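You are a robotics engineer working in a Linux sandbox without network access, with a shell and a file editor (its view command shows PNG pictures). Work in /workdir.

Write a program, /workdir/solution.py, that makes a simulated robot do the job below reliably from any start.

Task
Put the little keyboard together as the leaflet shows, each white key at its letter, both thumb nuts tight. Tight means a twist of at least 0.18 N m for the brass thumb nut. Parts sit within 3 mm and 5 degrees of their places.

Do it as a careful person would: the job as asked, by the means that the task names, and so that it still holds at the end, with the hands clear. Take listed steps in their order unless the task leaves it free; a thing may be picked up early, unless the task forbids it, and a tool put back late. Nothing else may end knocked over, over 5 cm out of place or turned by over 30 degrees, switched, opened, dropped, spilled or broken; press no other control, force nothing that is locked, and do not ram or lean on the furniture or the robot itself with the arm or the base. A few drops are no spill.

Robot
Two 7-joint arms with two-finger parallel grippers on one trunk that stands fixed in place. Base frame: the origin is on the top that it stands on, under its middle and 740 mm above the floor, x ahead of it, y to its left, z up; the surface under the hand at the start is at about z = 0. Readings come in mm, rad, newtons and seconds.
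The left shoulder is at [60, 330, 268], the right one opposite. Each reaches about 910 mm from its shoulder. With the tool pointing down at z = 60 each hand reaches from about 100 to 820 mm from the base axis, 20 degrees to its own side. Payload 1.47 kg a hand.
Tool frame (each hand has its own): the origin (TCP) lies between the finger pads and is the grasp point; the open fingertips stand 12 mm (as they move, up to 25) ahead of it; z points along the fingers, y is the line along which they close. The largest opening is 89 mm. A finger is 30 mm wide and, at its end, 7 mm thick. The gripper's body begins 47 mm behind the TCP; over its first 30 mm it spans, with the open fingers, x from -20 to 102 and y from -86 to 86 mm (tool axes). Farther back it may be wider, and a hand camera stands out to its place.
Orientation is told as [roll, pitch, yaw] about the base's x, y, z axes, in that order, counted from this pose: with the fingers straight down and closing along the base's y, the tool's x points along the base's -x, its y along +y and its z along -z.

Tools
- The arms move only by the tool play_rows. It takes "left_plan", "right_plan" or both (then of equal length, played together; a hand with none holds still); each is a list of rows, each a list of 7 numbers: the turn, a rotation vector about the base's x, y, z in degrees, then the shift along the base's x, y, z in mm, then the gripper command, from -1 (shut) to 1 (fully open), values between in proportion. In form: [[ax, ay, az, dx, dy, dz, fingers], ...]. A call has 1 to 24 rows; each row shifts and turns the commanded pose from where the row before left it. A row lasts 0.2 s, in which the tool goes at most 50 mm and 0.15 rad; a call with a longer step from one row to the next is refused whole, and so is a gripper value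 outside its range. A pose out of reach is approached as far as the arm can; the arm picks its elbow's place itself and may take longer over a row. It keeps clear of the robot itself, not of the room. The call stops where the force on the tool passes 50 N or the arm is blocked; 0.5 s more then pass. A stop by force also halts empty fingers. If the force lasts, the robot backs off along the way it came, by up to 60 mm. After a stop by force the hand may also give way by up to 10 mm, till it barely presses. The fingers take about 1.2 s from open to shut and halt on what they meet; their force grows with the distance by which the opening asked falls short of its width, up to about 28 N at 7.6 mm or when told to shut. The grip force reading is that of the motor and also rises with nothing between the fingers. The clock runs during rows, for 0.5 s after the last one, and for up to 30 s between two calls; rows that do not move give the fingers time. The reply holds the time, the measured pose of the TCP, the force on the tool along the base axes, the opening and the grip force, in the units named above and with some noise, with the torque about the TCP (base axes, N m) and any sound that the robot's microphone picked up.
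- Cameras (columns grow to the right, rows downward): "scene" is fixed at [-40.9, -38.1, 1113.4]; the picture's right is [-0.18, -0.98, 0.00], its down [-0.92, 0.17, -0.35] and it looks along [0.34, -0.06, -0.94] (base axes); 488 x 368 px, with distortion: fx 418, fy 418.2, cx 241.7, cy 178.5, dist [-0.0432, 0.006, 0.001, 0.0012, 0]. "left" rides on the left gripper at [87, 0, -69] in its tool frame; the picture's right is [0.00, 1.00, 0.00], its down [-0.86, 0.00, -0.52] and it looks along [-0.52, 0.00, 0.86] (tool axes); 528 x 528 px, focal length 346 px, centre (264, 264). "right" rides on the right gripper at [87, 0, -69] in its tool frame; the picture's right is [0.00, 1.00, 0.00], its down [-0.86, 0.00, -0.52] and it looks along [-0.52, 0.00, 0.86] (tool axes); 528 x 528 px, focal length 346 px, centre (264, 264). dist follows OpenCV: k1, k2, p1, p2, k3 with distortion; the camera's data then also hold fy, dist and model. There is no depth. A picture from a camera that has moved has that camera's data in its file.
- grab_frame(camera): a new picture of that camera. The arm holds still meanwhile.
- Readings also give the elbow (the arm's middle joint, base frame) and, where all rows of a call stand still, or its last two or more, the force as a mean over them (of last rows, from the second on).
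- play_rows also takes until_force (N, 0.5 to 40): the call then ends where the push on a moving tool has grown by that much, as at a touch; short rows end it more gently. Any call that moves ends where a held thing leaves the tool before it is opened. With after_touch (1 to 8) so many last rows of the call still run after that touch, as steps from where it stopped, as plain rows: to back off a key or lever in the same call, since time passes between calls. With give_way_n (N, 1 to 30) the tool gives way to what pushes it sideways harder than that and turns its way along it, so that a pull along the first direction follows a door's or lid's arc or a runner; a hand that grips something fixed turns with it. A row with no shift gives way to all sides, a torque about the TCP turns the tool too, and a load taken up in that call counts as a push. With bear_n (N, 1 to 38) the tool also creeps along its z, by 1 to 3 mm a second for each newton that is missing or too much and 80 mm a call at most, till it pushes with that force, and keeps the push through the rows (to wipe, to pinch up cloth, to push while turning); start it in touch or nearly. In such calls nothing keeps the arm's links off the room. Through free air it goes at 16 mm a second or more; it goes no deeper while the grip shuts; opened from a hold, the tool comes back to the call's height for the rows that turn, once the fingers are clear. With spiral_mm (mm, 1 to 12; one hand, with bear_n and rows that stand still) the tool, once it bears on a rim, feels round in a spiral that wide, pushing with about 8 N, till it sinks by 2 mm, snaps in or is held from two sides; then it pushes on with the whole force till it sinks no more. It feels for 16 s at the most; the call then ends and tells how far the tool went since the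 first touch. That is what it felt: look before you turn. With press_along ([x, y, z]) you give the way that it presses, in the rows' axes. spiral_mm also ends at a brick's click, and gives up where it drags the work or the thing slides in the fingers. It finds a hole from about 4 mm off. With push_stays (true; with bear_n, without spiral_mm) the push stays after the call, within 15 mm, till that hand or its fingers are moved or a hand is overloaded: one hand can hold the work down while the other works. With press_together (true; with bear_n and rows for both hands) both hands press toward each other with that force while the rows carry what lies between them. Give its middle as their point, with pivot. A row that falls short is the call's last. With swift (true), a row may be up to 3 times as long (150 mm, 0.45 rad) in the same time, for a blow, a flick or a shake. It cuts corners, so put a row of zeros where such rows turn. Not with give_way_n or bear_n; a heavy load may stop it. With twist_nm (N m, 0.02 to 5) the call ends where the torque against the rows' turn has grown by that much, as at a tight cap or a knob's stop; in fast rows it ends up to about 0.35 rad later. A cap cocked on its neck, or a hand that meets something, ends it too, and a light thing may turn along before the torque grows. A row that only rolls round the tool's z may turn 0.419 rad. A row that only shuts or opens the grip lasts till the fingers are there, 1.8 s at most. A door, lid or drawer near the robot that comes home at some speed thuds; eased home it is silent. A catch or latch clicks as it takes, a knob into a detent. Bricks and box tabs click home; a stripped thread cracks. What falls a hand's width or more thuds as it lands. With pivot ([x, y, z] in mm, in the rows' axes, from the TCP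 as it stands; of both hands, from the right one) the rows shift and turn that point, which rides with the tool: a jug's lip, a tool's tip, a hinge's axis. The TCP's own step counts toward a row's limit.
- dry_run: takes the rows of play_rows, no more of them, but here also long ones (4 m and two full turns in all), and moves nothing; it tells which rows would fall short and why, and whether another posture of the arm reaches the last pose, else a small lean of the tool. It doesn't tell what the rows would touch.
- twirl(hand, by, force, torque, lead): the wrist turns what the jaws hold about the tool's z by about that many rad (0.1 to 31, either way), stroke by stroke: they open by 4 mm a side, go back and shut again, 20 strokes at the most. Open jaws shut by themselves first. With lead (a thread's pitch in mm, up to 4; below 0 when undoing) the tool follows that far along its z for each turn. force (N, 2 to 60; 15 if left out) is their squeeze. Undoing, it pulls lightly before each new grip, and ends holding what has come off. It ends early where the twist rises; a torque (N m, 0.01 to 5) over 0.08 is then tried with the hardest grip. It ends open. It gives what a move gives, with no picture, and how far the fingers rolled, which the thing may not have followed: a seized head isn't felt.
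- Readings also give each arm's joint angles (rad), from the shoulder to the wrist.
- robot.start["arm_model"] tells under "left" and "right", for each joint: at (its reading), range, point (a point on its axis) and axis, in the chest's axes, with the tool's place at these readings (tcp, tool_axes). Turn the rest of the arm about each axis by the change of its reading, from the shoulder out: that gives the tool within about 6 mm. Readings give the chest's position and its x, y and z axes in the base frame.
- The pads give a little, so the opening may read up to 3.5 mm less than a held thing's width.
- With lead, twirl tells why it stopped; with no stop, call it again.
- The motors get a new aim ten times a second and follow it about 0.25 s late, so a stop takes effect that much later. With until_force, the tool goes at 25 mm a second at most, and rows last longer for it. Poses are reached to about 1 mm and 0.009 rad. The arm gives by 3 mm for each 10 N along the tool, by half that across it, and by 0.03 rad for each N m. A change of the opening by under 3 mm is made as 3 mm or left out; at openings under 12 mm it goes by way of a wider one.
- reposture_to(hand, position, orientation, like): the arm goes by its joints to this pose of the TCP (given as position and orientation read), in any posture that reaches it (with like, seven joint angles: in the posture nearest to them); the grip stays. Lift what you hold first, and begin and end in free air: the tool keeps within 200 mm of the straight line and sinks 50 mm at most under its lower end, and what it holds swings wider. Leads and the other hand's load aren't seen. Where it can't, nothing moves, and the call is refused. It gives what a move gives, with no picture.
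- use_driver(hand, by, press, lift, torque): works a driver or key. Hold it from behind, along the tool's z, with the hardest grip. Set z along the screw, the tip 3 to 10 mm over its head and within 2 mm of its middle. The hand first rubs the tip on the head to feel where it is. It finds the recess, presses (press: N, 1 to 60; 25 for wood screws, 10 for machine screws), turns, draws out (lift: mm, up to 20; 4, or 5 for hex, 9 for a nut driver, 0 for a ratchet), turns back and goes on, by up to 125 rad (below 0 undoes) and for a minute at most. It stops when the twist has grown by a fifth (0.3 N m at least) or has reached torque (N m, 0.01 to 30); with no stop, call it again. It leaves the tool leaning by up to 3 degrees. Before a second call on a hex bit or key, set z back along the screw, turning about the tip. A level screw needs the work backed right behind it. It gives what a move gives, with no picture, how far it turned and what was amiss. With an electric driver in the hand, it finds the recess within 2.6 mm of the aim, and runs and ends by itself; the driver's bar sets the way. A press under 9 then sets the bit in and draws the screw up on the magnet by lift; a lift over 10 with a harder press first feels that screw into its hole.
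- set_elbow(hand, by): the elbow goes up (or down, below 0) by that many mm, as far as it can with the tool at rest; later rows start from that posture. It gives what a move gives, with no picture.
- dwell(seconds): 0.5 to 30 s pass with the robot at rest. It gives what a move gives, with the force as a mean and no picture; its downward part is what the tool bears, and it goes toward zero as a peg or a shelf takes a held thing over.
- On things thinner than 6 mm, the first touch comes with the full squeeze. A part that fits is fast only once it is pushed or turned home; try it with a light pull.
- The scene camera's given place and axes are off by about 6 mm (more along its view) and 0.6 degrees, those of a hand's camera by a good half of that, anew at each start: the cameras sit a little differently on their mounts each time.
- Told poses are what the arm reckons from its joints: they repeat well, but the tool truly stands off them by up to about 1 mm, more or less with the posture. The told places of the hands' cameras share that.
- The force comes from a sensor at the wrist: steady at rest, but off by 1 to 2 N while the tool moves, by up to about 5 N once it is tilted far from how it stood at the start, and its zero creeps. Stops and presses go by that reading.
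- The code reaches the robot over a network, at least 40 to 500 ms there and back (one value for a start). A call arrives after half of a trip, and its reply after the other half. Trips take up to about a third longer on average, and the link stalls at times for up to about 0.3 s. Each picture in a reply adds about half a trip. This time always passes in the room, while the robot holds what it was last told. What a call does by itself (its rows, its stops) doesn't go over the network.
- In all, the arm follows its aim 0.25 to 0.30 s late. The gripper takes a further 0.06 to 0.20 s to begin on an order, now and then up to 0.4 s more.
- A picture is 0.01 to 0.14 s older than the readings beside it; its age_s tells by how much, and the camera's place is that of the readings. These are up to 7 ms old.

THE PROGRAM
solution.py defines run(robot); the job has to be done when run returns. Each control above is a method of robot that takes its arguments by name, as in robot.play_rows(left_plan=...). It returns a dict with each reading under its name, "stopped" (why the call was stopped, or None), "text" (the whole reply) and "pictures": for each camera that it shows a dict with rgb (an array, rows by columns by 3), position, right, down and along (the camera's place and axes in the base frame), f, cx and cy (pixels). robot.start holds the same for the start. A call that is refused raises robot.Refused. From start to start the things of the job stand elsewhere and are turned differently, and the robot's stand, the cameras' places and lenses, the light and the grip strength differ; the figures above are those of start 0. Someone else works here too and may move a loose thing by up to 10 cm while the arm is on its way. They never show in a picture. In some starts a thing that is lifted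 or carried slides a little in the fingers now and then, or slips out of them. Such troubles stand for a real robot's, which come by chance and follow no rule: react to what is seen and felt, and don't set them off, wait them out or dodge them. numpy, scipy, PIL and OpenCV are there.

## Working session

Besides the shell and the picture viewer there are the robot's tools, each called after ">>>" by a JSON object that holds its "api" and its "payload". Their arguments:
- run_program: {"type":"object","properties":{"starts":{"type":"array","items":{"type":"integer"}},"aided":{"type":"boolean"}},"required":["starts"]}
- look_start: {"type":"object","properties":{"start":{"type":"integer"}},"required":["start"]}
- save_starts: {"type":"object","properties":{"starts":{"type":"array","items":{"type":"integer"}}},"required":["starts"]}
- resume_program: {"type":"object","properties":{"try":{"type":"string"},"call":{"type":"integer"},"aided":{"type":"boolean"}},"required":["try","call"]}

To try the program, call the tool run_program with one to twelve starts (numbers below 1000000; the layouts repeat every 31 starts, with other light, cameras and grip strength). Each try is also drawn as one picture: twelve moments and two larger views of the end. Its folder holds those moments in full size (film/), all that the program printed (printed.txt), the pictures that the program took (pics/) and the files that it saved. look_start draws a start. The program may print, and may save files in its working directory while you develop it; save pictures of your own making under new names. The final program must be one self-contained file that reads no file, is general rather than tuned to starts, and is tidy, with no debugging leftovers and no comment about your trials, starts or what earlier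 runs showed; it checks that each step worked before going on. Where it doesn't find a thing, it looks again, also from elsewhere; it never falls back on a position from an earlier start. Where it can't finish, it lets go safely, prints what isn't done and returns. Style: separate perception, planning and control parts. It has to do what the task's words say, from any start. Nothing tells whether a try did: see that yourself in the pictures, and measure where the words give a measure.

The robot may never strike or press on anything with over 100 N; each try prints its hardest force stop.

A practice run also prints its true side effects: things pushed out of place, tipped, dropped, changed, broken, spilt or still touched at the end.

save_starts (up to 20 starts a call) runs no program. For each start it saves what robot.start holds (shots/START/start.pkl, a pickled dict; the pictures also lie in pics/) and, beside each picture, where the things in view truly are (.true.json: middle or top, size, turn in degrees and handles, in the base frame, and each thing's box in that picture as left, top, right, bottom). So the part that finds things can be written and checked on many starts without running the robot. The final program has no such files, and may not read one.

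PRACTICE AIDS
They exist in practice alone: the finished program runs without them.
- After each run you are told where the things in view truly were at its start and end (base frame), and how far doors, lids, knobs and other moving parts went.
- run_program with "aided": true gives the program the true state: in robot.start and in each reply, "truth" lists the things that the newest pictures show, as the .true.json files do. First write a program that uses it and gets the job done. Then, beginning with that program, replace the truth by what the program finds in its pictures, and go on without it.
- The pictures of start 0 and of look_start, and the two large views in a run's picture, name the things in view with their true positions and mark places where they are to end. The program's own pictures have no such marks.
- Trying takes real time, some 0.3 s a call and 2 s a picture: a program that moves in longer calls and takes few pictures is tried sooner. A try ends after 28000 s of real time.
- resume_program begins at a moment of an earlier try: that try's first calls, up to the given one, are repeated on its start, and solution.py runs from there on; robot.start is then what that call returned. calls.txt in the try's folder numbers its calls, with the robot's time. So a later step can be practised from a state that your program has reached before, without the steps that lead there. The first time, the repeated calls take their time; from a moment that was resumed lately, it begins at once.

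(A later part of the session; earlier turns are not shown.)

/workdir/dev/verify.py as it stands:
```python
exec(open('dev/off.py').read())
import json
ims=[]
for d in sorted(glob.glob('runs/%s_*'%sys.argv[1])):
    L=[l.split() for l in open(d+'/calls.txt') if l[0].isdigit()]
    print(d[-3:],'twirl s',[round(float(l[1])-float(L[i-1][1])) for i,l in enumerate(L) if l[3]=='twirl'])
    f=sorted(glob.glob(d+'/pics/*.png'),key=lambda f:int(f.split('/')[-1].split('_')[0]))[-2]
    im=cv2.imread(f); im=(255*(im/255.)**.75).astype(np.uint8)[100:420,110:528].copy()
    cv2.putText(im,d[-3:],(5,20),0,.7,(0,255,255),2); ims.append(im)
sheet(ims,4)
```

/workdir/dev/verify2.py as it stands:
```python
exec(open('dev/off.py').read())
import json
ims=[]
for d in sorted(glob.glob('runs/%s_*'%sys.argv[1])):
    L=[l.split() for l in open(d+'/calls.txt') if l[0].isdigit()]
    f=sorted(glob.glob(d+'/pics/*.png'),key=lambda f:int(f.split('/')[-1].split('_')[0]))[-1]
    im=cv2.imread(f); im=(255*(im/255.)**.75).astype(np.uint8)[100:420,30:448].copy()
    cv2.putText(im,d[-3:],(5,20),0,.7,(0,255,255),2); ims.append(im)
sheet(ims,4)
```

>>> {"api": "run_program", "payload": {"starts": [317,322,325,329,330,332,334,336,338,346,359,366]}}

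```text
start 317: the program ran to its end; ended at 1156 s after 567 calls; force stops 0; side effects: none; picture: runs/040_start317/film.png
truly, at the start (base frame, mm): keyboard chassis middle [445.0, 150.0, 40.0], turned -90.0 degrees; low c white key middle [501.0, 489.0, 20.0], turned -88.0 degrees; d white key middle [321.0, 433.0, 20.0], turned -92.0 degrees; e white key middle [501.0, 377.0, 20.0], turned -89.0 degrees; f white key middle [339.0, 581.0, 20.0], turned 38.0 degrees; g white key middle [321.0, 377.0, 20.0], turned -88.0 degrees; a white key middle [515.0, 448.0, 20.0], turned 92.0 degrees; b white key middle [321.0, 489.0, 20.0], turned -89.0 degrees; high c white key middle [520.0, 539.0, 20.0], turned 91.0 degrees; black key middle [493.0, -65.0, 26.0], turned -88.0 degrees; black key middle [493.0, -110.0, 26.0], turned -91.0 degrees; black key middle [493.0, -155.0, 26.0], turned -89.0 degrees; black key middle [493.0, -200.0, 26.0], turned -92.0 degrees; black key middle [546.0, -300.0, 26.0], turned 120.0 degrees; pitch wheel middle [324.0, -160.0, 36.0], turned 66.0 degrees; modulation wheel middle [370.0, -75.0, 36.0], turned -90.0 degrees
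truly, at the end (base frame, mm): keyboard chassis middle [445.0, 149.0, 40.0], turned -90.0 degrees; low c white key middle [448.0, 198.0, 38.0], turned -90.0 degrees; d white key middle [448.0, 175.0, 38.0], turned -90.0 degrees; e white key middle [448.0, 151.0, 38.0], turned -91.0 degrees; f white key middle [447.0, 128.0, 38.0], turned -90.0 degrees; g white key middle [448.0, 104.0, 38.0], turned -90.0 degrees; a white key middle [447.0, 80.0, 38.0], turned -91.0 degrees; b white key middle [447.0, 56.0, 38.0], turned -90.0 degrees; high c white key middle [447.0, 33.0, 38.0], turned -90.0 degrees; black key middle [471.0, 119.0, 44.0], turned -90.0 degrees; black key middle [471.0, 65.0, 44.0], turned -90.0 degrees; black key middle [472.0, 91.0, 44.0], turned -90.0 degrees; black key middle [471.0, 161.0, 44.0], turned -90.0 degrees; black key middle [472.0, 189.0, 44.0], turned -90.0 degrees; pitch wheel middle [406.0, 281.0, 53.0], turned 90.0 degrees; modulation wheel middle [406.0, 246.0, 53.0], turned -90.0 degrees
white key A: it is no longer where it was
The keyboard is put together.

start 322: the program ran to its end; ended at 1124 s after 513 calls; force stops 0; side effects: none; picture: runs/040_start322/film.png
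truly, at the start (base frame, mm): keyboard chassis middle [395.0, -100.0, 40.0], turned -90.0 degrees; low c white key middle [451.0, 239.0, 20.0], turned -88.0 degrees; d white key middle [271.0, 183.0, 20.0], turned -92.0 degrees; e white key middle [451.0, 127.0, 20.0], turned -89.0 degrees; f white key middle [288.0, 310.0, 20.0], turned -93.0 degrees; g white key middle [271.0, 127.0, 20.0], turned -88.0 degrees; a white key middle [451.0, 183.0, 20.0], turned -92.0 degrees; b white key middle [271.0, 239.0, 20.0], turned -89.0 degrees; high c white key middle [457.0, 325.0, 20.0], turned 123.0 degrees; black key middle [443.0, -315.0, 26.0], turned -88.0 degrees; black key middle [443.0, -360.0, 26.0], turned -91.0 degrees; black key middle [443.0, -405.0, 26.0], turned -89.0 degrees; black key middle [443.0, -450.0, 26.0], turned -92.0 degrees; black key middle [416.0, -554.0, 26.0], turned 157.0 degrees; pitch wheel middle [308.0, -453.0, 36.0], turned 54.0 degrees; hinge cover middle [195.0, -57.0, 20.0], turned 49.0 degrees
truly, at the end (base frame, mm): keyboard chassis middle [395.0, -100.0, 40.0], turned -90.0 degrees; low c white key middle [397.0, -52.0, 38.0], turned -91.0 degrees; d white key middle [397.0, -75.0, 38.0], turned -90.0 degrees; e white key middle [397.0, -99.0, 38.0], turned -90.0 degrees; f white key middle [397.0, -122.0, 38.0], turned -90.0 degrees; g white key middle [397.0, -146.0, 38.0], turned -90.0 degrees; a white key middle [397.0, -169.0, 38.0], turned -90.0 degrees; b white key middle [397.0, -193.0, 38.0], turned -90.0 degrees; high c white key middle [397.0, -217.0, 38.0], turned -91.0 degrees; black key middle [421.0, -131.0, 44.0], turned -91.0 degrees; black key middle [421.0, -157.0, 44.0], turned -91.0 degrees;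 black key middle [421.0, -61.0, 44.0], turned -90.0 degrees; black key middle [421.0, -184.0, 44.0], turned -91.0 degrees; black key middle [420.0, -89.0, 44.0], turned -91.0 degrees; pitch wheel middle [356.0, 31.0, 53.0], turned 91.0 degrees; modulation wheel middle [355.0, -5.0, 53.0], turned 90.0 degrees
The keyboard is put together.

start 325: the program ran to its end; ended at 1305 s after 562 calls; force stops 0; side effects: none; picture: runs/040_start325/film.png
truly, at the start (base frame, mm): keyboard chassis middle [445.0, 50.0, 40.0], turned -90.0 degrees; low c white key middle [445.0, 379.0, 20.0], turned 86.0 degrees; d white key middle [321.0, 333.0, 20.0], turned -92.0 degrees; e white key middle [501.0, 277.0, 20.0], turned -89.0 degrees; f white key middle [367.0, 463.0, 20.0], turned -80.0 degrees; g white key middle [321.0, 277.0, 20.0], turned -88.0 degrees; a white key middle [501.0, 333.0, 20.0], turned -92.0 degrees; b white key middle [243.0, 398.0, 20.0], turned 81.0 degrees; high c white key middle [521.0, 489.0, 20.0], turned -129.0 degrees; black key middle [493.0, -165.0, 26.0], turned -88.0 degrees; black key middle [493.0, -210.0, 26.0], turned -91.0 degrees; black key middle [493.0, -255.0, 26.0], turned -89.0 degrees; black key middle [493.0, -300.0, 26.0], turned -92.0 degrees; black key middle [501.0, -379.0, 26.0], turned 24.0 degrees; pitch wheel middle [402.0, -320.0, 36.0], turned -6.0 degrees; modulation wheel middle [370.0, -175.0, 36.0], turned -90.0 degrees
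truly, at the end (base frame, mm): keyboard chassis middle [445.0, 50.0, 40.0], turned -90.0 degrees; low c white key middle [448.0, 98.0, 38.0], turned -91.0 degrees; d white key middle [447.0, 75.0, 38.0], turned -90.0 degrees; e white key middle [448.0, 51.0, 38.0], turned -90.0 degrees; f white key middle [447.0, 28.0, 38.0], turned -90.0 degrees; g white key middle [448.0, 4.0, 38.0], turned -90.0 degrees; a white key middle [447.0, -20.0, 38.0], turned -90.0 degrees; b white key middle [447.0, -43.0, 38.0], turned -90.0 degrees; high c white key middle [447.0, -67.0, 38.0], turned -90.0 degrees; black key middle [471.0, -34.0, 44.0], turned -90.0 degrees; black key middle [471.0, 20.0, 44.0], turned -91.0 degrees; black key middle [471.0, 60.0, 44.0], turned -90.0 degrees; black key middle [471.0, 88.0, 44.0], turned -90.0 degrees; black key middle [471.0, -8.0, 44.0], turned -91.0 degrees; pitch wheel middle [406.0, 181.0, 53.0], turned -90.0 degrees; modulation wheel middle [406.0, 145.0, 53.0], turned -90.0 degrees
hinge cover: it left the fingers
The keyboard is put together.

start 329: the program ran to its end; ended at 1093 s after 550 calls; force stops 0; side effects: none; picture: runs/040_start329/film.png
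truly, at the start (base frame, mm): keyboard chassis middle [445.0, 150.0, 40.0], turned -90.0 degrees; low c white key middle [491.0, 503.0, 20.0], turned -77.0 degrees; d white key middle [320.0, 433.0, 20.0], turned -92.0 degrees; e white key middle [500.0, 377.0, 20.0], turned -89.0 degrees; f white key middle [320.0, 545.0, 20.0], turned -91.0 degrees; g white key middle [320.0, 377.0, 20.0], turned -88.0 degrees; a white key middle [500.0, 433.0, 20.0], turned -92.0 degrees; b white key middle [301.0, 496.0, 20.0], turned 89.0 degrees; high c white key middle [484.0, 604.0, 19.0], turned 115.0 degrees; black key middle [493.0, -65.0, 26.0], turned -88.0 degrees; black key middle [493.0, -110.0, 26.0], turned -91.0 degrees; black key middle [511.0, -162.0, 26.0], turned 77.0 degrees; black key middle [493.0, -200.0, 26.0], turned -92.0 degrees; black key middle [509.0, -256.0, 26.0], turned 54.0 degrees; hinge cover middle [248.0, 192.0, 20.0], turned 127.0 degrees; brass thumb nut middle [242.0, -21.0, 19.0], turned -53.0 degrees
truly, at the end (base frame, mm): keyboard chassis middle [445.0, 150.0, 40.0], turned -90.0 degrees; low c white key middle [447.0, 199.0, 38.0], turned -90.0 degrees; d white key middle [448.0, 176.0, 38.0], turned -90.0 degrees; e white key middle [447.0, 152.0, 38.0], turned -90.0 degrees; f white key middle [447.0, 128.0, 38.0], turned -90.0 degrees; g white key middle [448.0, 105.0, 38.0], turned -90.0 degrees; a white key middle [447.0, 81.0, 38.0], turned -90.0 degrees; b white key middle [448.0, 58.0, 38.0], turned -90.0 degrees; high c white key middle [447.0, 34.0, 38.0], turned -90.0 degrees; black key middle [471.0, 67.0, 44.0], turned -90.0 degrees; black key middle [471.0, 92.0, 44.0], turned -90.0 degrees; black key middle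 [471.0, 161.0, 44.0], turned -90.0 degrees; black key middle [471.0, 120.0, 44.0], turned -90.0 degrees; black key middle [471.0, 189.0, 44.0], turned -90.0 degrees; pitch wheel middle [405.0, 282.0, 53.0], turned -90.0 degrees; modulation wheel middle [405.0, 246.0, 53.0], turned -90.0 degrees
The keyboard is put together.

start 330: the program ran to its end; ended at 1286 s after 525 calls; force stops 0; side effects: none; picture: runs/040_start330/film.png
truly, at the start (base frame, mm): keyboard chassis middle [445.0, -150.0, 40.0], turned -90.0 degrees; low c white key middle [501.0, 189.0, 20.0], turned -88.0 degrees; d white key middle [336.0, 147.0, 20.0], turned 88.0 degrees; e white key middle [501.0, 77.0, 20.0], turned -89.0 degrees; f white key middle [354.0, 282.0, 20.0], turned 145.0 degrees; g white key middle [321.0, 77.0, 20.0], turned -88.0 degrees; a white key middle [501.0, 133.0, 20.0], turned -92.0 degrees; b white key middle [321.0, 189.0, 20.0], turned -89.0 degrees; high c white key middle [523.0, 272.0, 20.0], turned -100.0 degrees; black key middle [493.0, -365.0, 26.0], turned -88.0 degrees; black key middle [493.0, -410.0, 26.0], turned -91.0 degrees; black key middle [493.0, -455.0, 26.0], turned -89.0 degrees; black key middle [493.0, -500.0, 26.0], turned -92.0 degrees; black key middle [524.0, -608.0, 15.0], turned 92.0 degrees; pitch wheel middle [365.0, -545.0, 36.0], turned -145.0 degrees; modulation wheel middle [342.0, -477.0, 36.0], turned 59.0 degrees
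truly, at the end (base frame, mm): keyboard chassis middle [445.0, -150.0, 40.0], turned -90.0 degrees; low c white key middle [447.0, -101.0, 38.0], turned -90.0 degrees; d white key middle [447.0, -125.0, 38.0], turned -90.0 degrees; e white key middle [447.0, -149.0, 38.0], turned -90.0 degrees; f white key middle [448.0, -172.0, 38.0], turned -90.0 degrees; g white key middle [448.0, -196.0, 38.0], turned -91.0 degrees; a white key middle [448.0, -220.0, 38.0], turned -90.0 degrees; b white key middle [447.0, -243.0, 38.0], turned -90.0 degrees; high c white key middle [447.0, -267.0, 38.0], turned -90.0 degrees; black key middle [471.0, -208.0, 44.0], turned -90.0 degrees; black key middle [471.0, -112.0, 44.0], turned -90.0 degrees; black key middle [472.0, -181.0, 44.0], turned -90.0 degrees; black key middle [472.0, -140.0, 44.0], turned -90.0 degrees; black key middle [471.0, -234.0, 44.0], turned -90.0 degrees; pitch wheel middle [405.0, -19.0, 53.0], turned -90.0 degrees; modulation wheel middle [405.0, -55.0, 53.0], turned 89.0 degrees
The keyboard is put together.

start 332: the program ran to its end; ended at 1199 s after 556 calls; force stops 0; side effects: none; picture: runs/040_start332/film.png
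truly, at the start (base frame, mm): keyboard chassis middle [445.0, 150.0, 40.0], turned -90.0 degrees; low c white key middle [501.0, 489.0, 20.0], turned -88.0 degrees; d white key middle [321.0, 433.0, 20.0], turned -92.0 degrees; e white key middle [501.0, 377.0, 20.0], turned -89.0 degrees; f white key middle [241.0, 583.0, 21.0], turned -141.0 degrees; g white key middle [321.0, 377.0, 20.0], turned -88.0 degrees; a white key middle [501.0, 433.0, 20.0], turned -92.0 degrees; b white key middle [321.0, 489.0, 20.0], turned -89.0 degrees; high c white key middle [534.0, 556.0, 20.0], turned 88.0 degrees; black key middle [509.0, -58.0, 26.0], turned -88.0 degrees; black key middle [493.0, -110.0, 26.0], turned -91.0 degrees; black key middle [493.0, -155.0, 26.0], turned -89.0 degrees; black key middle [493.0, -200.0, 26.0], turned -92.0 degrees; black key middle [511.0, -285.0, 26.0], turned 153.0 degrees; pitch wheel middle [334.0, -215.0, 36.0], turned -38.0 degrees; modulation wheel middle [233.0, -65.0, 36.0], turned -110.0 degrees
truly, at the end (base frame, mm): keyboard chassis middle [445.0, 150.0, 40.0], turned -90.0 degrees; low c white key middle [447.0, 198.0, 38.0], turned -90.0 degrees; d white key middle [448.0, 175.0, 38.0], turned -90.0 degrees; e white key middle [448.0, 151.0, 38.0], turned -90.0 degrees; f white key middle [447.0, 128.0, 38.0], turned -90.0 degrees; g white key middle [448.0, 105.0, 38.0], turned -90.0 degrees; a white key middle [448.0, 81.0, 38.0], turned -90.0 degrees; b white key middle [447.0, 57.0, 38.0], turned -90.0 degrees; high c white key middle [448.0, 33.0, 38.0], turned -90.0 degrees; black key middle [471.0, 161.0, 44.0], turned -90.0 degrees; black key middle [472.0, 119.0, 44.0], turned -90.0 degrees; black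 key middle [472.0, 92.0, 44.0], turned -90.0 degrees; black key middle [471.0, 189.0, 44.0], turned -90.0 degrees; black key middle [471.0, 66.0, 44.0], turned -90.0 degrees; pitch wheel middle [405.0, 281.0, 53.0], turned -90.0 degrees; modulation wheel middle [405.0, 245.0, 53.0], turned -90.0 degrees
white key E: it is no longer where it was
The keyboard is put together.

start 334: the program ran to its end; ended at 1220 s after 558 calls; force stops 0; side effects: none; picture: runs/040_start334/film.png
truly, at the start (base frame, mm): keyboard chassis middle [445.0, -150.0, 40.0], turned -90.0 degrees; low c white key middle [525.0, 188.0, 20.0], turned -93.0 degrees; d white key middle [321.0, 133.0, 20.0], turned -92.0 degrees; e white key middle [501.0, 77.0, 20.0], turned -89.0 degrees; f white key middle [322.0, 275.0, 20.0], turned 91.0 degrees; g white key middle [321.0, 77.0, 20.0], turned -88.0 degrees; a white key middle [501.0, 133.0, 20.0], turned -92.0 degrees; b white key middle [321.0, 189.0, 20.0], turned -89.0 degrees; high c white key middle [443.0, 298.0, 20.0], turned -174.0 degrees; black key middle [493.0, -365.0, 26.0], turned -88.0 degrees; black key middle [493.0, -410.0, 26.0], turned -91.0 degrees; black key middle [493.0, -455.0, 26.0], turned -89.0 degrees; black key middle [502.0, -485.0, 26.0], turned -94.0 degrees; black key middle [499.0, -564.0, 26.0], turned -88.0 degrees; modulation wheel middle [344.0, -475.0, 36.0], turned 76.0 degrees; hinge cover middle [233.0, -66.0, 20.0], turned 42.0 degrees
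truly, at the end (base frame, mm): keyboard chassis middle [445.0, -150.0, 40.0], turned -90.0 degrees; low c white key middle [448.0, -101.0, 38.0], turned -90.0 degrees; d white key middle [448.0, -125.0, 38.0], turned -90.0 degrees; e white key middle [448.0, -149.0, 38.0], turned -90.0 degrees; f white key middle [447.0, -172.0, 38.0], turned -90.0 degrees; g white key middle [448.0, -195.0, 38.0], turned -90.0 degrees; a white key middle [447.0, -219.0, 38.0], turned -90.0 degrees; b white key middle [447.0, -243.0, 38.0], turned -90.0 degrees; high c white key middle [447.0, -267.0, 38.0], turned -90.0 degrees; black key middle [471.0, -181.0, 44.0], turned -90.0 degrees; black key middle [471.0, -139.0, 44.0], turned -90.0 degrees; black key middle [471.0, -207.0, 44.0], turned -91.0 degrees; black key middle [472.0, -234.0, 44.0], turned -90.0 degrees; black key middle [471.0, -112.0, 44.0], turned -90.0 degrees; pitch wheel middle [406.0, -19.0, 53.0], turned 90.0 degrees; modulation wheel middle [406.0, -56.0, 53.0], turned 90.0 degrees
white key A: it is no longer where it was
The keyboard is put together.

start 336: the program ran to its end; ended at 1328 s after 530 calls; force stops 0; side effects: none; picture: runs/040_start336/film.png
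truly, at the start (base frame, mm): keyboard chassis middle [445.0, 150.0, 40.0], turned -90.0 degrees; low c white key middle [501.0, 489.0, 20.0], turned -88.0 degrees; d white key middle [321.0, 433.0, 20.0], turned -92.0 degrees; e white key middle [501.0, 377.0, 20.0], turned -89.0 degrees; f white key middle [321.0, 545.0, 20.0], turned -91.0 degrees; g white key middle [321.0, 377.0, 20.0], turned -88.0 degrees; a white key middle [501.0, 433.0, 20.0], turned -92.0 degrees; b white key middle [321.0, 489.0, 20.0], turned -89.0 degrees; high c white key middle [513.0, 608.0, 18.0], turned 117.0 degrees; black key middle [493.0, -65.0, 26.0], turned -88.0 degrees; black key middle [493.0, -110.0, 26.0], turned -91.0 degrees; black key middle [493.0, -155.0, 26.0], turned -89.0 degrees; black key middle [493.0, -200.0, 26.0], turned -92.0 degrees; black key middle [423.0, -286.0, 26.0], turned 69.0 degrees; pitch wheel middle [313.0, -278.0, 36.0], turned 51.0 degrees; modulation wheel middle [270.0, -59.0, 36.0], turned -105.0 degrees
truly, at the end (base frame, mm): keyboard chassis middle [445.0, 149.0, 40.0], turned -90.0 degrees; low c white key middle [448.0, 198.0, 38.0], turned -90.0 degrees; d white key middle [448.0, 175.0, 38.0], turned -90.0 degrees; e white key middle [447.0, 151.0, 38.0], turned -90.0 degrees; f white key middle [448.0, 127.0, 38.0], turned -91.0 degrees; g white key middle [448.0, 104.0, 38.0], turned -90.0 degrees; a white key middle [447.0, 81.0, 38.0], turned -90.0 degrees; b white key middle [448.0, 57.0, 38.0], turned -91.0 degrees; high c white key middle [448.0, 33.0, 38.0], turned -90.0 degrees; black key middle [472.0, 160.0, 44.0], turned -90.0 degrees; black key middle [471.0, 91.0, 44.0], turned -90.0 degrees; black key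 middle [470.0, 66.0, 44.0], turned -91.0 degrees; black key middle [471.0, 120.0, 44.0], turned -91.0 degrees; black key middle [472.0, 188.0, 44.0], turned -90.0 degrees; pitch wheel middle [406.0, 280.0, 53.0], turned 90.0 degrees; modulation wheel middle [406.0, 244.0, 53.0], turned -91.0 degrees
The keyboard is put together.

start 338: the program ran to its end; ended at 1292 s after 558 calls; force stops 0; side effects: none; picture: runs/040_start338/film.png
truly, at the start (base frame, mm): keyboard chassis middle [445.0, 200.0, 40.0], turned -90.0 degrees; low c white key middle [501.0, 539.0, 20.0], turned -88.0 degrees; d white key middle [333.0, 490.0, 20.0], turned 96.0 degrees; e white key middle [501.0, 427.0, 20.0], turned -89.0 degrees; f white key middle [357.0, 642.0, 20.0], turned 83.0 degrees; g white key middle [321.0, 427.0, 20.0], turned -88.0 degrees; a white key middle [501.0, 483.0, 20.0], turned -92.0 degrees; b white key middle [321.0, 539.0, 20.0], turned -89.0 degrees; high c white key middle [521.0, 636.0, 20.0], turned 48.0 degrees; black key middle [493.0, -15.0, 26.0], turned -88.0 degrees; black key middle [543.0, -53.0, 26.0], turned 78.0 degrees; black key middle [493.0, -105.0, 26.0], turned -89.0 degrees; black key middle [493.0, -150.0, 26.0], turned -92.0 degrees; black key middle [475.0, -255.0, 26.0], turned -142.0 degrees; pitch wheel middle [404.0, -160.0, 36.0], turned 180.0 degrees; modulation wheel middle [301.0, -200.0, 36.0], turned 122.0 degrees
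truly, at the end (base frame, mm): keyboard chassis middle [445.0, 200.0, 40.0], turned -90.0 degrees; low c white key middle [447.0, 249.0, 38.0], turned -90.0 degrees; d white key middle [447.0, 225.0, 38.0], turned -90.0 degrees; e white key middle [447.0, 202.0, 38.0], turned -90.0 degrees; f white key middle [448.0, 178.0, 38.0], turned -90.0 degrees; g white key middle [448.0, 155.0, 38.0], turned -90.0 degrees; a white key middle [447.0, 131.0, 38.0], turned -90.0 degrees; b white key middle [448.0, 107.0, 38.0], turned -90.0 degrees; high c white key middle [448.0, 84.0, 38.0], turned -90.0 degrees; black key middle [471.0, 170.0, 44.0], turned -90.0 degrees; black key middle [471.0, 211.0, 44.0], turned -90.0 degrees; black key middle [472.0, 239.0, 44.0], turned -90.0 degrees; black key middle [472.0, 116.0, 44.0], turned -90.0 degrees; black key middle [471.0, 143.0, 44.0], turned -90.0 degrees; pitch wheel middle [405.0, 332.0, 53.0], turned 90.0 degrees; modulation wheel middle [405.0, 296.0, 53.0], turned 90.0 degrees
The keyboard is put together.

start 346: the program ran to its end; ended at 1292 s after 592 calls; force stops 0; side effects: none; picture: runs/040_start346/film.png
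truly, at the start (base frame, mm): keyboard chassis middle [445.0, -250.0, 40.0], turned -90.0 degrees; low c white key middle [500.0, 89.0, 20.0], turned -88.0 degrees; d white key middle [320.0, 33.0, 20.0], turned -92.0 degrees; e white key middle [500.0, -23.0, 20.0], turned -89.0 degrees; f white key middle [320.0, 145.0, 20.0], turned -91.0 degrees; g white key middle [320.0, -23.0, 20.0], turned -88.0 degrees; a white key middle [519.0, 33.0, 20.0], turned -91.0 degrees; b white key middle [320.0, 89.0, 20.0], turned -89.0 degrees; high c white key middle [451.0, 195.0, 20.0], turned 86.0 degrees; black key middle [493.0, -465.0, 26.0], turned -88.0 degrees; black key middle [493.0, -510.0, 26.0], turned -91.0 degrees; black key middle [613.0, -559.0, 12.0], turned 0.0 degrees; black key middle [493.0, -600.0, 26.0], turned -92.0 degrees; black key middle [533.0, -686.0, 26.0], turned -122.0 degrees; pitch wheel middle [197.0, -426.0, 25.0], turned 149.0 degrees; modulation wheel middle [371.0, -511.0, 36.0], turned -79.0 degrees
truly, at the end (base frame, mm): keyboard chassis middle [446.0, -250.0, 40.0], turned -90.0 degrees; low c white key middle [449.0, -201.0, 38.0], turned -90.0 degrees; d white key middle [448.0, -225.0, 38.0], turned -91.0 degrees; e white key middle [448.0, -249.0, 38.0], turned -91.0 degrees; f white key middle [448.0, -272.0, 38.0], turned -91.0 degrees; g white key middle [448.0, -296.0, 38.0], turned -90.0 degrees; a white key middle [448.0, -319.0, 38.0], turned -90.0 degrees; b white key middle [448.0, -343.0, 38.0], turned -91.0 degrees; high c white key middle [447.0, -367.0, 38.0], turned -91.0 degrees; black key middle [472.0, -307.0, 44.0], turned -91.0 degrees; black key middle [472.0, -281.0, 44.0], turned -90.0 degrees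; black key middle [471.0, -335.0, 44.0], turned -90.0 degrees; black key middle [472.0, -239.0, 44.0], turned -90.0 degrees; black key middle [472.0, -211.0, 44.0], turned -90.0 degrees; pitch wheel middle [407.0, -118.0, 53.0], turned -90.0 degrees; modulation wheel middle [407.0, -156.0, 53.0], turned -90.0 degrees
The keyboard is put together.

start 359: the program ran to its end; ended at 1368 s after 568 calls; force stops 0; side effects: none; picture: runs/040_start359/film.png
truly, at the start (base frame, mm): keyboard chassis middle [443.0, 134.0, 40.0], turned 86.0 degrees; low c white key middle [501.0, 489.0, 20.0], turned -88.0 degrees; d white key middle [321.0, 433.0, 20.0], turned -92.0 degrees; e white key middle [501.0, 377.0, 20.0], turned -89.0 degrees; f white key middle [256.0, 592.0, 21.0], turned 29.0 degrees; g white key middle [321.0, 377.0, 20.0], turned -88.0 degrees; a white key middle [501.0, 433.0, 20.0], turned -92.0 degrees; b white key middle [321.0, 489.0, 20.0], turned -89.0 degrees; high c white key middle [500.0, 599.0, 20.0], turned 119.0 degrees; black key middle [493.0, -65.0, 26.0], turned -88.0 degrees; black key middle [470.0, -105.0, 26.0], turned -79.0 degrees; black key middle [493.0, -155.0, 26.0], turned -89.0 degrees; black key middle [574.0, -193.0, 26.0], turned -81.0 degrees; black key middle [451.0, -247.0, 26.0], turned -1.0 degrees; pitch wheel middle [373.0, -210.0, 36.0], turned -110.0 degrees; modulation wheel middle [279.0, -247.0, 36.0], turned 107.0 degrees
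truly, at the end (base frame, mm): keyboard chassis middle [443.0, 134.0, 40.0], turned 86.0 degrees; low c white key middle [437.0, 86.0, 38.0], turned 86.0 degrees; d white key middle [439.0, 109.0, 38.0], turned 86.0 degrees; e white key middle [440.0, 132.0, 38.0], turned 86.0 degrees; f white key middle [442.0, 156.0, 38.0], turned 86.0 degrees; g white key middle [444.0, 179.0, 38.0], turned 86.0 degrees; a white key middle [446.0, 202.0, 38.0], turned 86.0 degrees; b white key middle [447.0, 226.0, 38.0], turned 86.0 degrees; high c white key middle [448.0, 250.0, 38.0], turned 86.0 degrees; black key middle [421.0, 193.0, 44.0], turned 86.0 degrees; black key middle [419.0, 166.0, 44.0], turned 86.0 degrees; black key middle [422.0, 219.0, 44.0], turned 86.0 degrees; black key middle [416.0, 125.0, 44.0], turned 86.0 degrees; black key middle [414.0, 97.0, 44.0], turned 86.0 degrees; pitch wheel middle [473.0, 0.0, 53.0], turned -94.0 degrees; modulation wheel middle [476.0, 36.0, 53.0], turned 86.0 degrees
The keyboard is put together.

start 366: the program ran to its end; ended at 1065 s after 504 calls; force stops 0; side effects: none; picture: runs/040_start366/film.png
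truly, at the start (base frame, mm): keyboard chassis middle [480.0, -157.0, 40.0], turned 85.0 degrees; low c white key middle [501.0, 189.0, 20.0], turned -88.0 degrees; d white key middle [321.0, 133.0, 20.0], turned -92.0 degrees; e white key middle [501.0, 77.0, 20.0], turned -89.0 degrees; f white key middle [332.0, 289.0, 20.0], turned 117.0 degrees; g white key middle [321.0, 77.0, 20.0], turned -88.0 degrees; a white key middle [501.0, 133.0, 20.0], turned -92.0 degrees; b white key middle [321.0, 189.0, 20.0], turned -89.0 degrees; high c white key middle [492.0, 294.0, 20.0], turned -151.0 degrees; black key middle [493.0, -365.0, 26.0], turned -88.0 degrees; black key middle [493.0, -410.0, 26.0], turned -91.0 degrees; black key middle [493.0, -455.0, 26.0], turned -89.0 degrees; black key middle [493.0, -500.0, 26.0], turned -92.0 degrees; black key middle [546.0, -532.0, 26.0], turned -87.0 degrees; pitch wheel middle [362.0, -595.0, 36.0], turned -94.0 degrees; modulation wheel middle [280.0, -550.0, 36.0], turned -173.0 degrees
truly, at the end (base frame, mm): keyboard chassis middle [479.0, -157.0, 40.0], turned 85.0 degrees; low c white key middle [473.0, -205.0, 38.0], turned 85.0 degrees; d white key middle [474.0, -182.0, 38.0], turned 85.0 degrees; e white key middle [476.0, -159.0, 38.0], turned 85.0 degrees; f white key middle [478.0, -136.0, 38.0], turned 85.0 degrees; g white key middle [480.0, -112.0, 38.0], turned 85.0 degrees; a white key middle [482.0, -88.0, 38.0], turned 85.0 degrees; b white key middle [484.0, -65.0, 38.0], turned 85.0 degrees; high c white key middle [486.0, -41.0, 38.0], turned 85.0 degrees; black key middle [458.0, -98.0, 44.0], turned 86.0 degrees; black key middle [456.0, -125.0, 44.0], turned 85.0 degrees; black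 key middle [453.0, -166.0, 44.0], turned 85.0 degrees; black key middle [460.0, -72.0, 44.0], turned 86.0 degrees; black key middle [450.0, -194.0, 44.0], turned 86.0 degrees; pitch wheel middle [509.0, -291.0, 53.0], turned -95.0 degrees; modulation wheel middle [510.0, -254.0, 53.0], turned -95.0 degrees
The keyboard is put together.
```

```bash
cd /workdir; python3 dev/verify.py 040 && cp v/a.png v/end040_a.png && python3 dev/verify2.py 040 && cp v/a.png v/end040_b.png; cmp solution.py dev/final_039.py && echo same; grep -nE "open\(|pickle|truth|import |DEV" solution.py; sed -n 1,22p solution.py
```

```text
317 twirl s [65, 62, 25, 12, 64, 63, 34, 29]
322 twirl s [66, 62, 35, 26, 65, 63, 35, 12]
325 twirl s [65, 62, 34, 15, 65, 62, 26, 12]
329 twirl s [65, 62, 25, 12, 64, 61, 27, 12]
330 twirl s [65, 62, 26, 14, 64, 62, 35, 23]
332 twirl s [64, 61, 25, 12, 64, 62, 33, 12]
334 twirl s [66, 62, 34, 12, 64, 62, 35, 24]
336 twirl s [64, 64, 27, 24, 64, 63, 45, 56]
338 twirl s [65, 62, 34, 12, 65, 62, 34, 13]
346 twirl s [64, 62, 45, 12, 64, 62, 34, 12]
359 twirl s [66, 62, 35, 13, 65, 62, 35, 12]
366 twirl s [65, 62, 34, 12, 66, 62, 25, 12]
same
7:import collections
8:import functools
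9:import itertools
11:import cv2
12:import numpy as np
13:from scipy.spatial import ConvexHull
14:from scipy.spatial.transform import Rotation
"""Puts the little keyboard together as its leaflet shows.

Lengths are in mm, angles in rad. A pose is a 4 x 4 matrix in the base frame.
The file has five parts: geometry, the kit's shapes, perception, planning and
control, followed by the job that ties them together.
"""
import collections
import functools
import itertools

import cv2
import numpy as np
from scipy.spatial import ConvexHull
from scipy.spatial.transform import Rotation

# =============================================================================
# Geometry
# =============================================================================

X, Y, Z = np.eye(3)
```

View /workdir/v/end040_b.png

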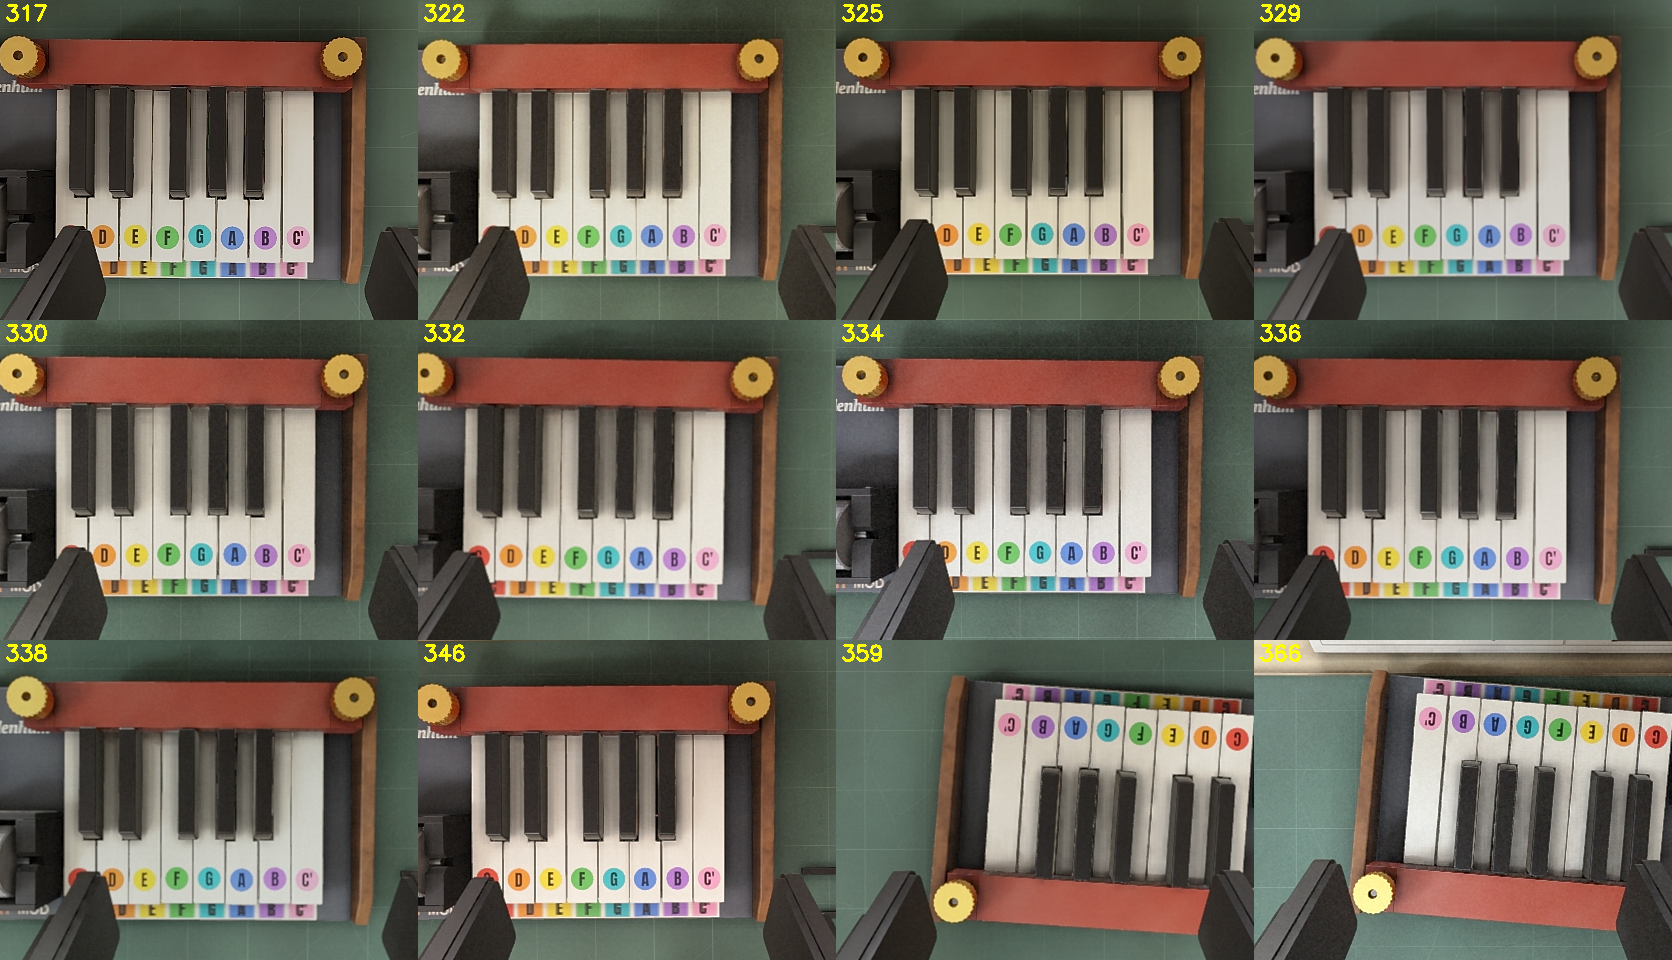

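```bash
cd /workdir && python3 -c "
import cv2
cv2.imwrite('v/end040_c.png',cv2.imread('v/end040_a.png')[640:,836:])"
```

```text
(no output)
```

View /workdir/v/end040_c.png

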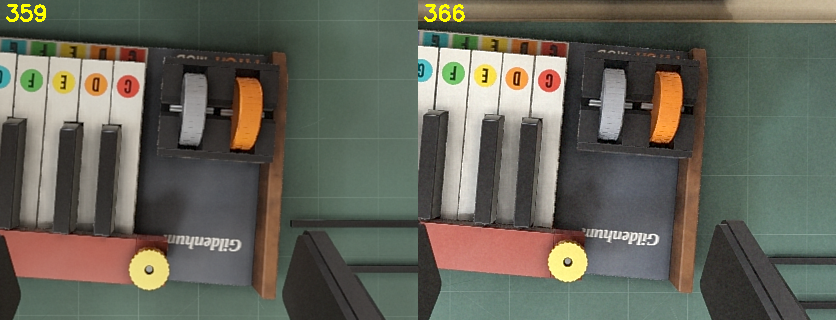

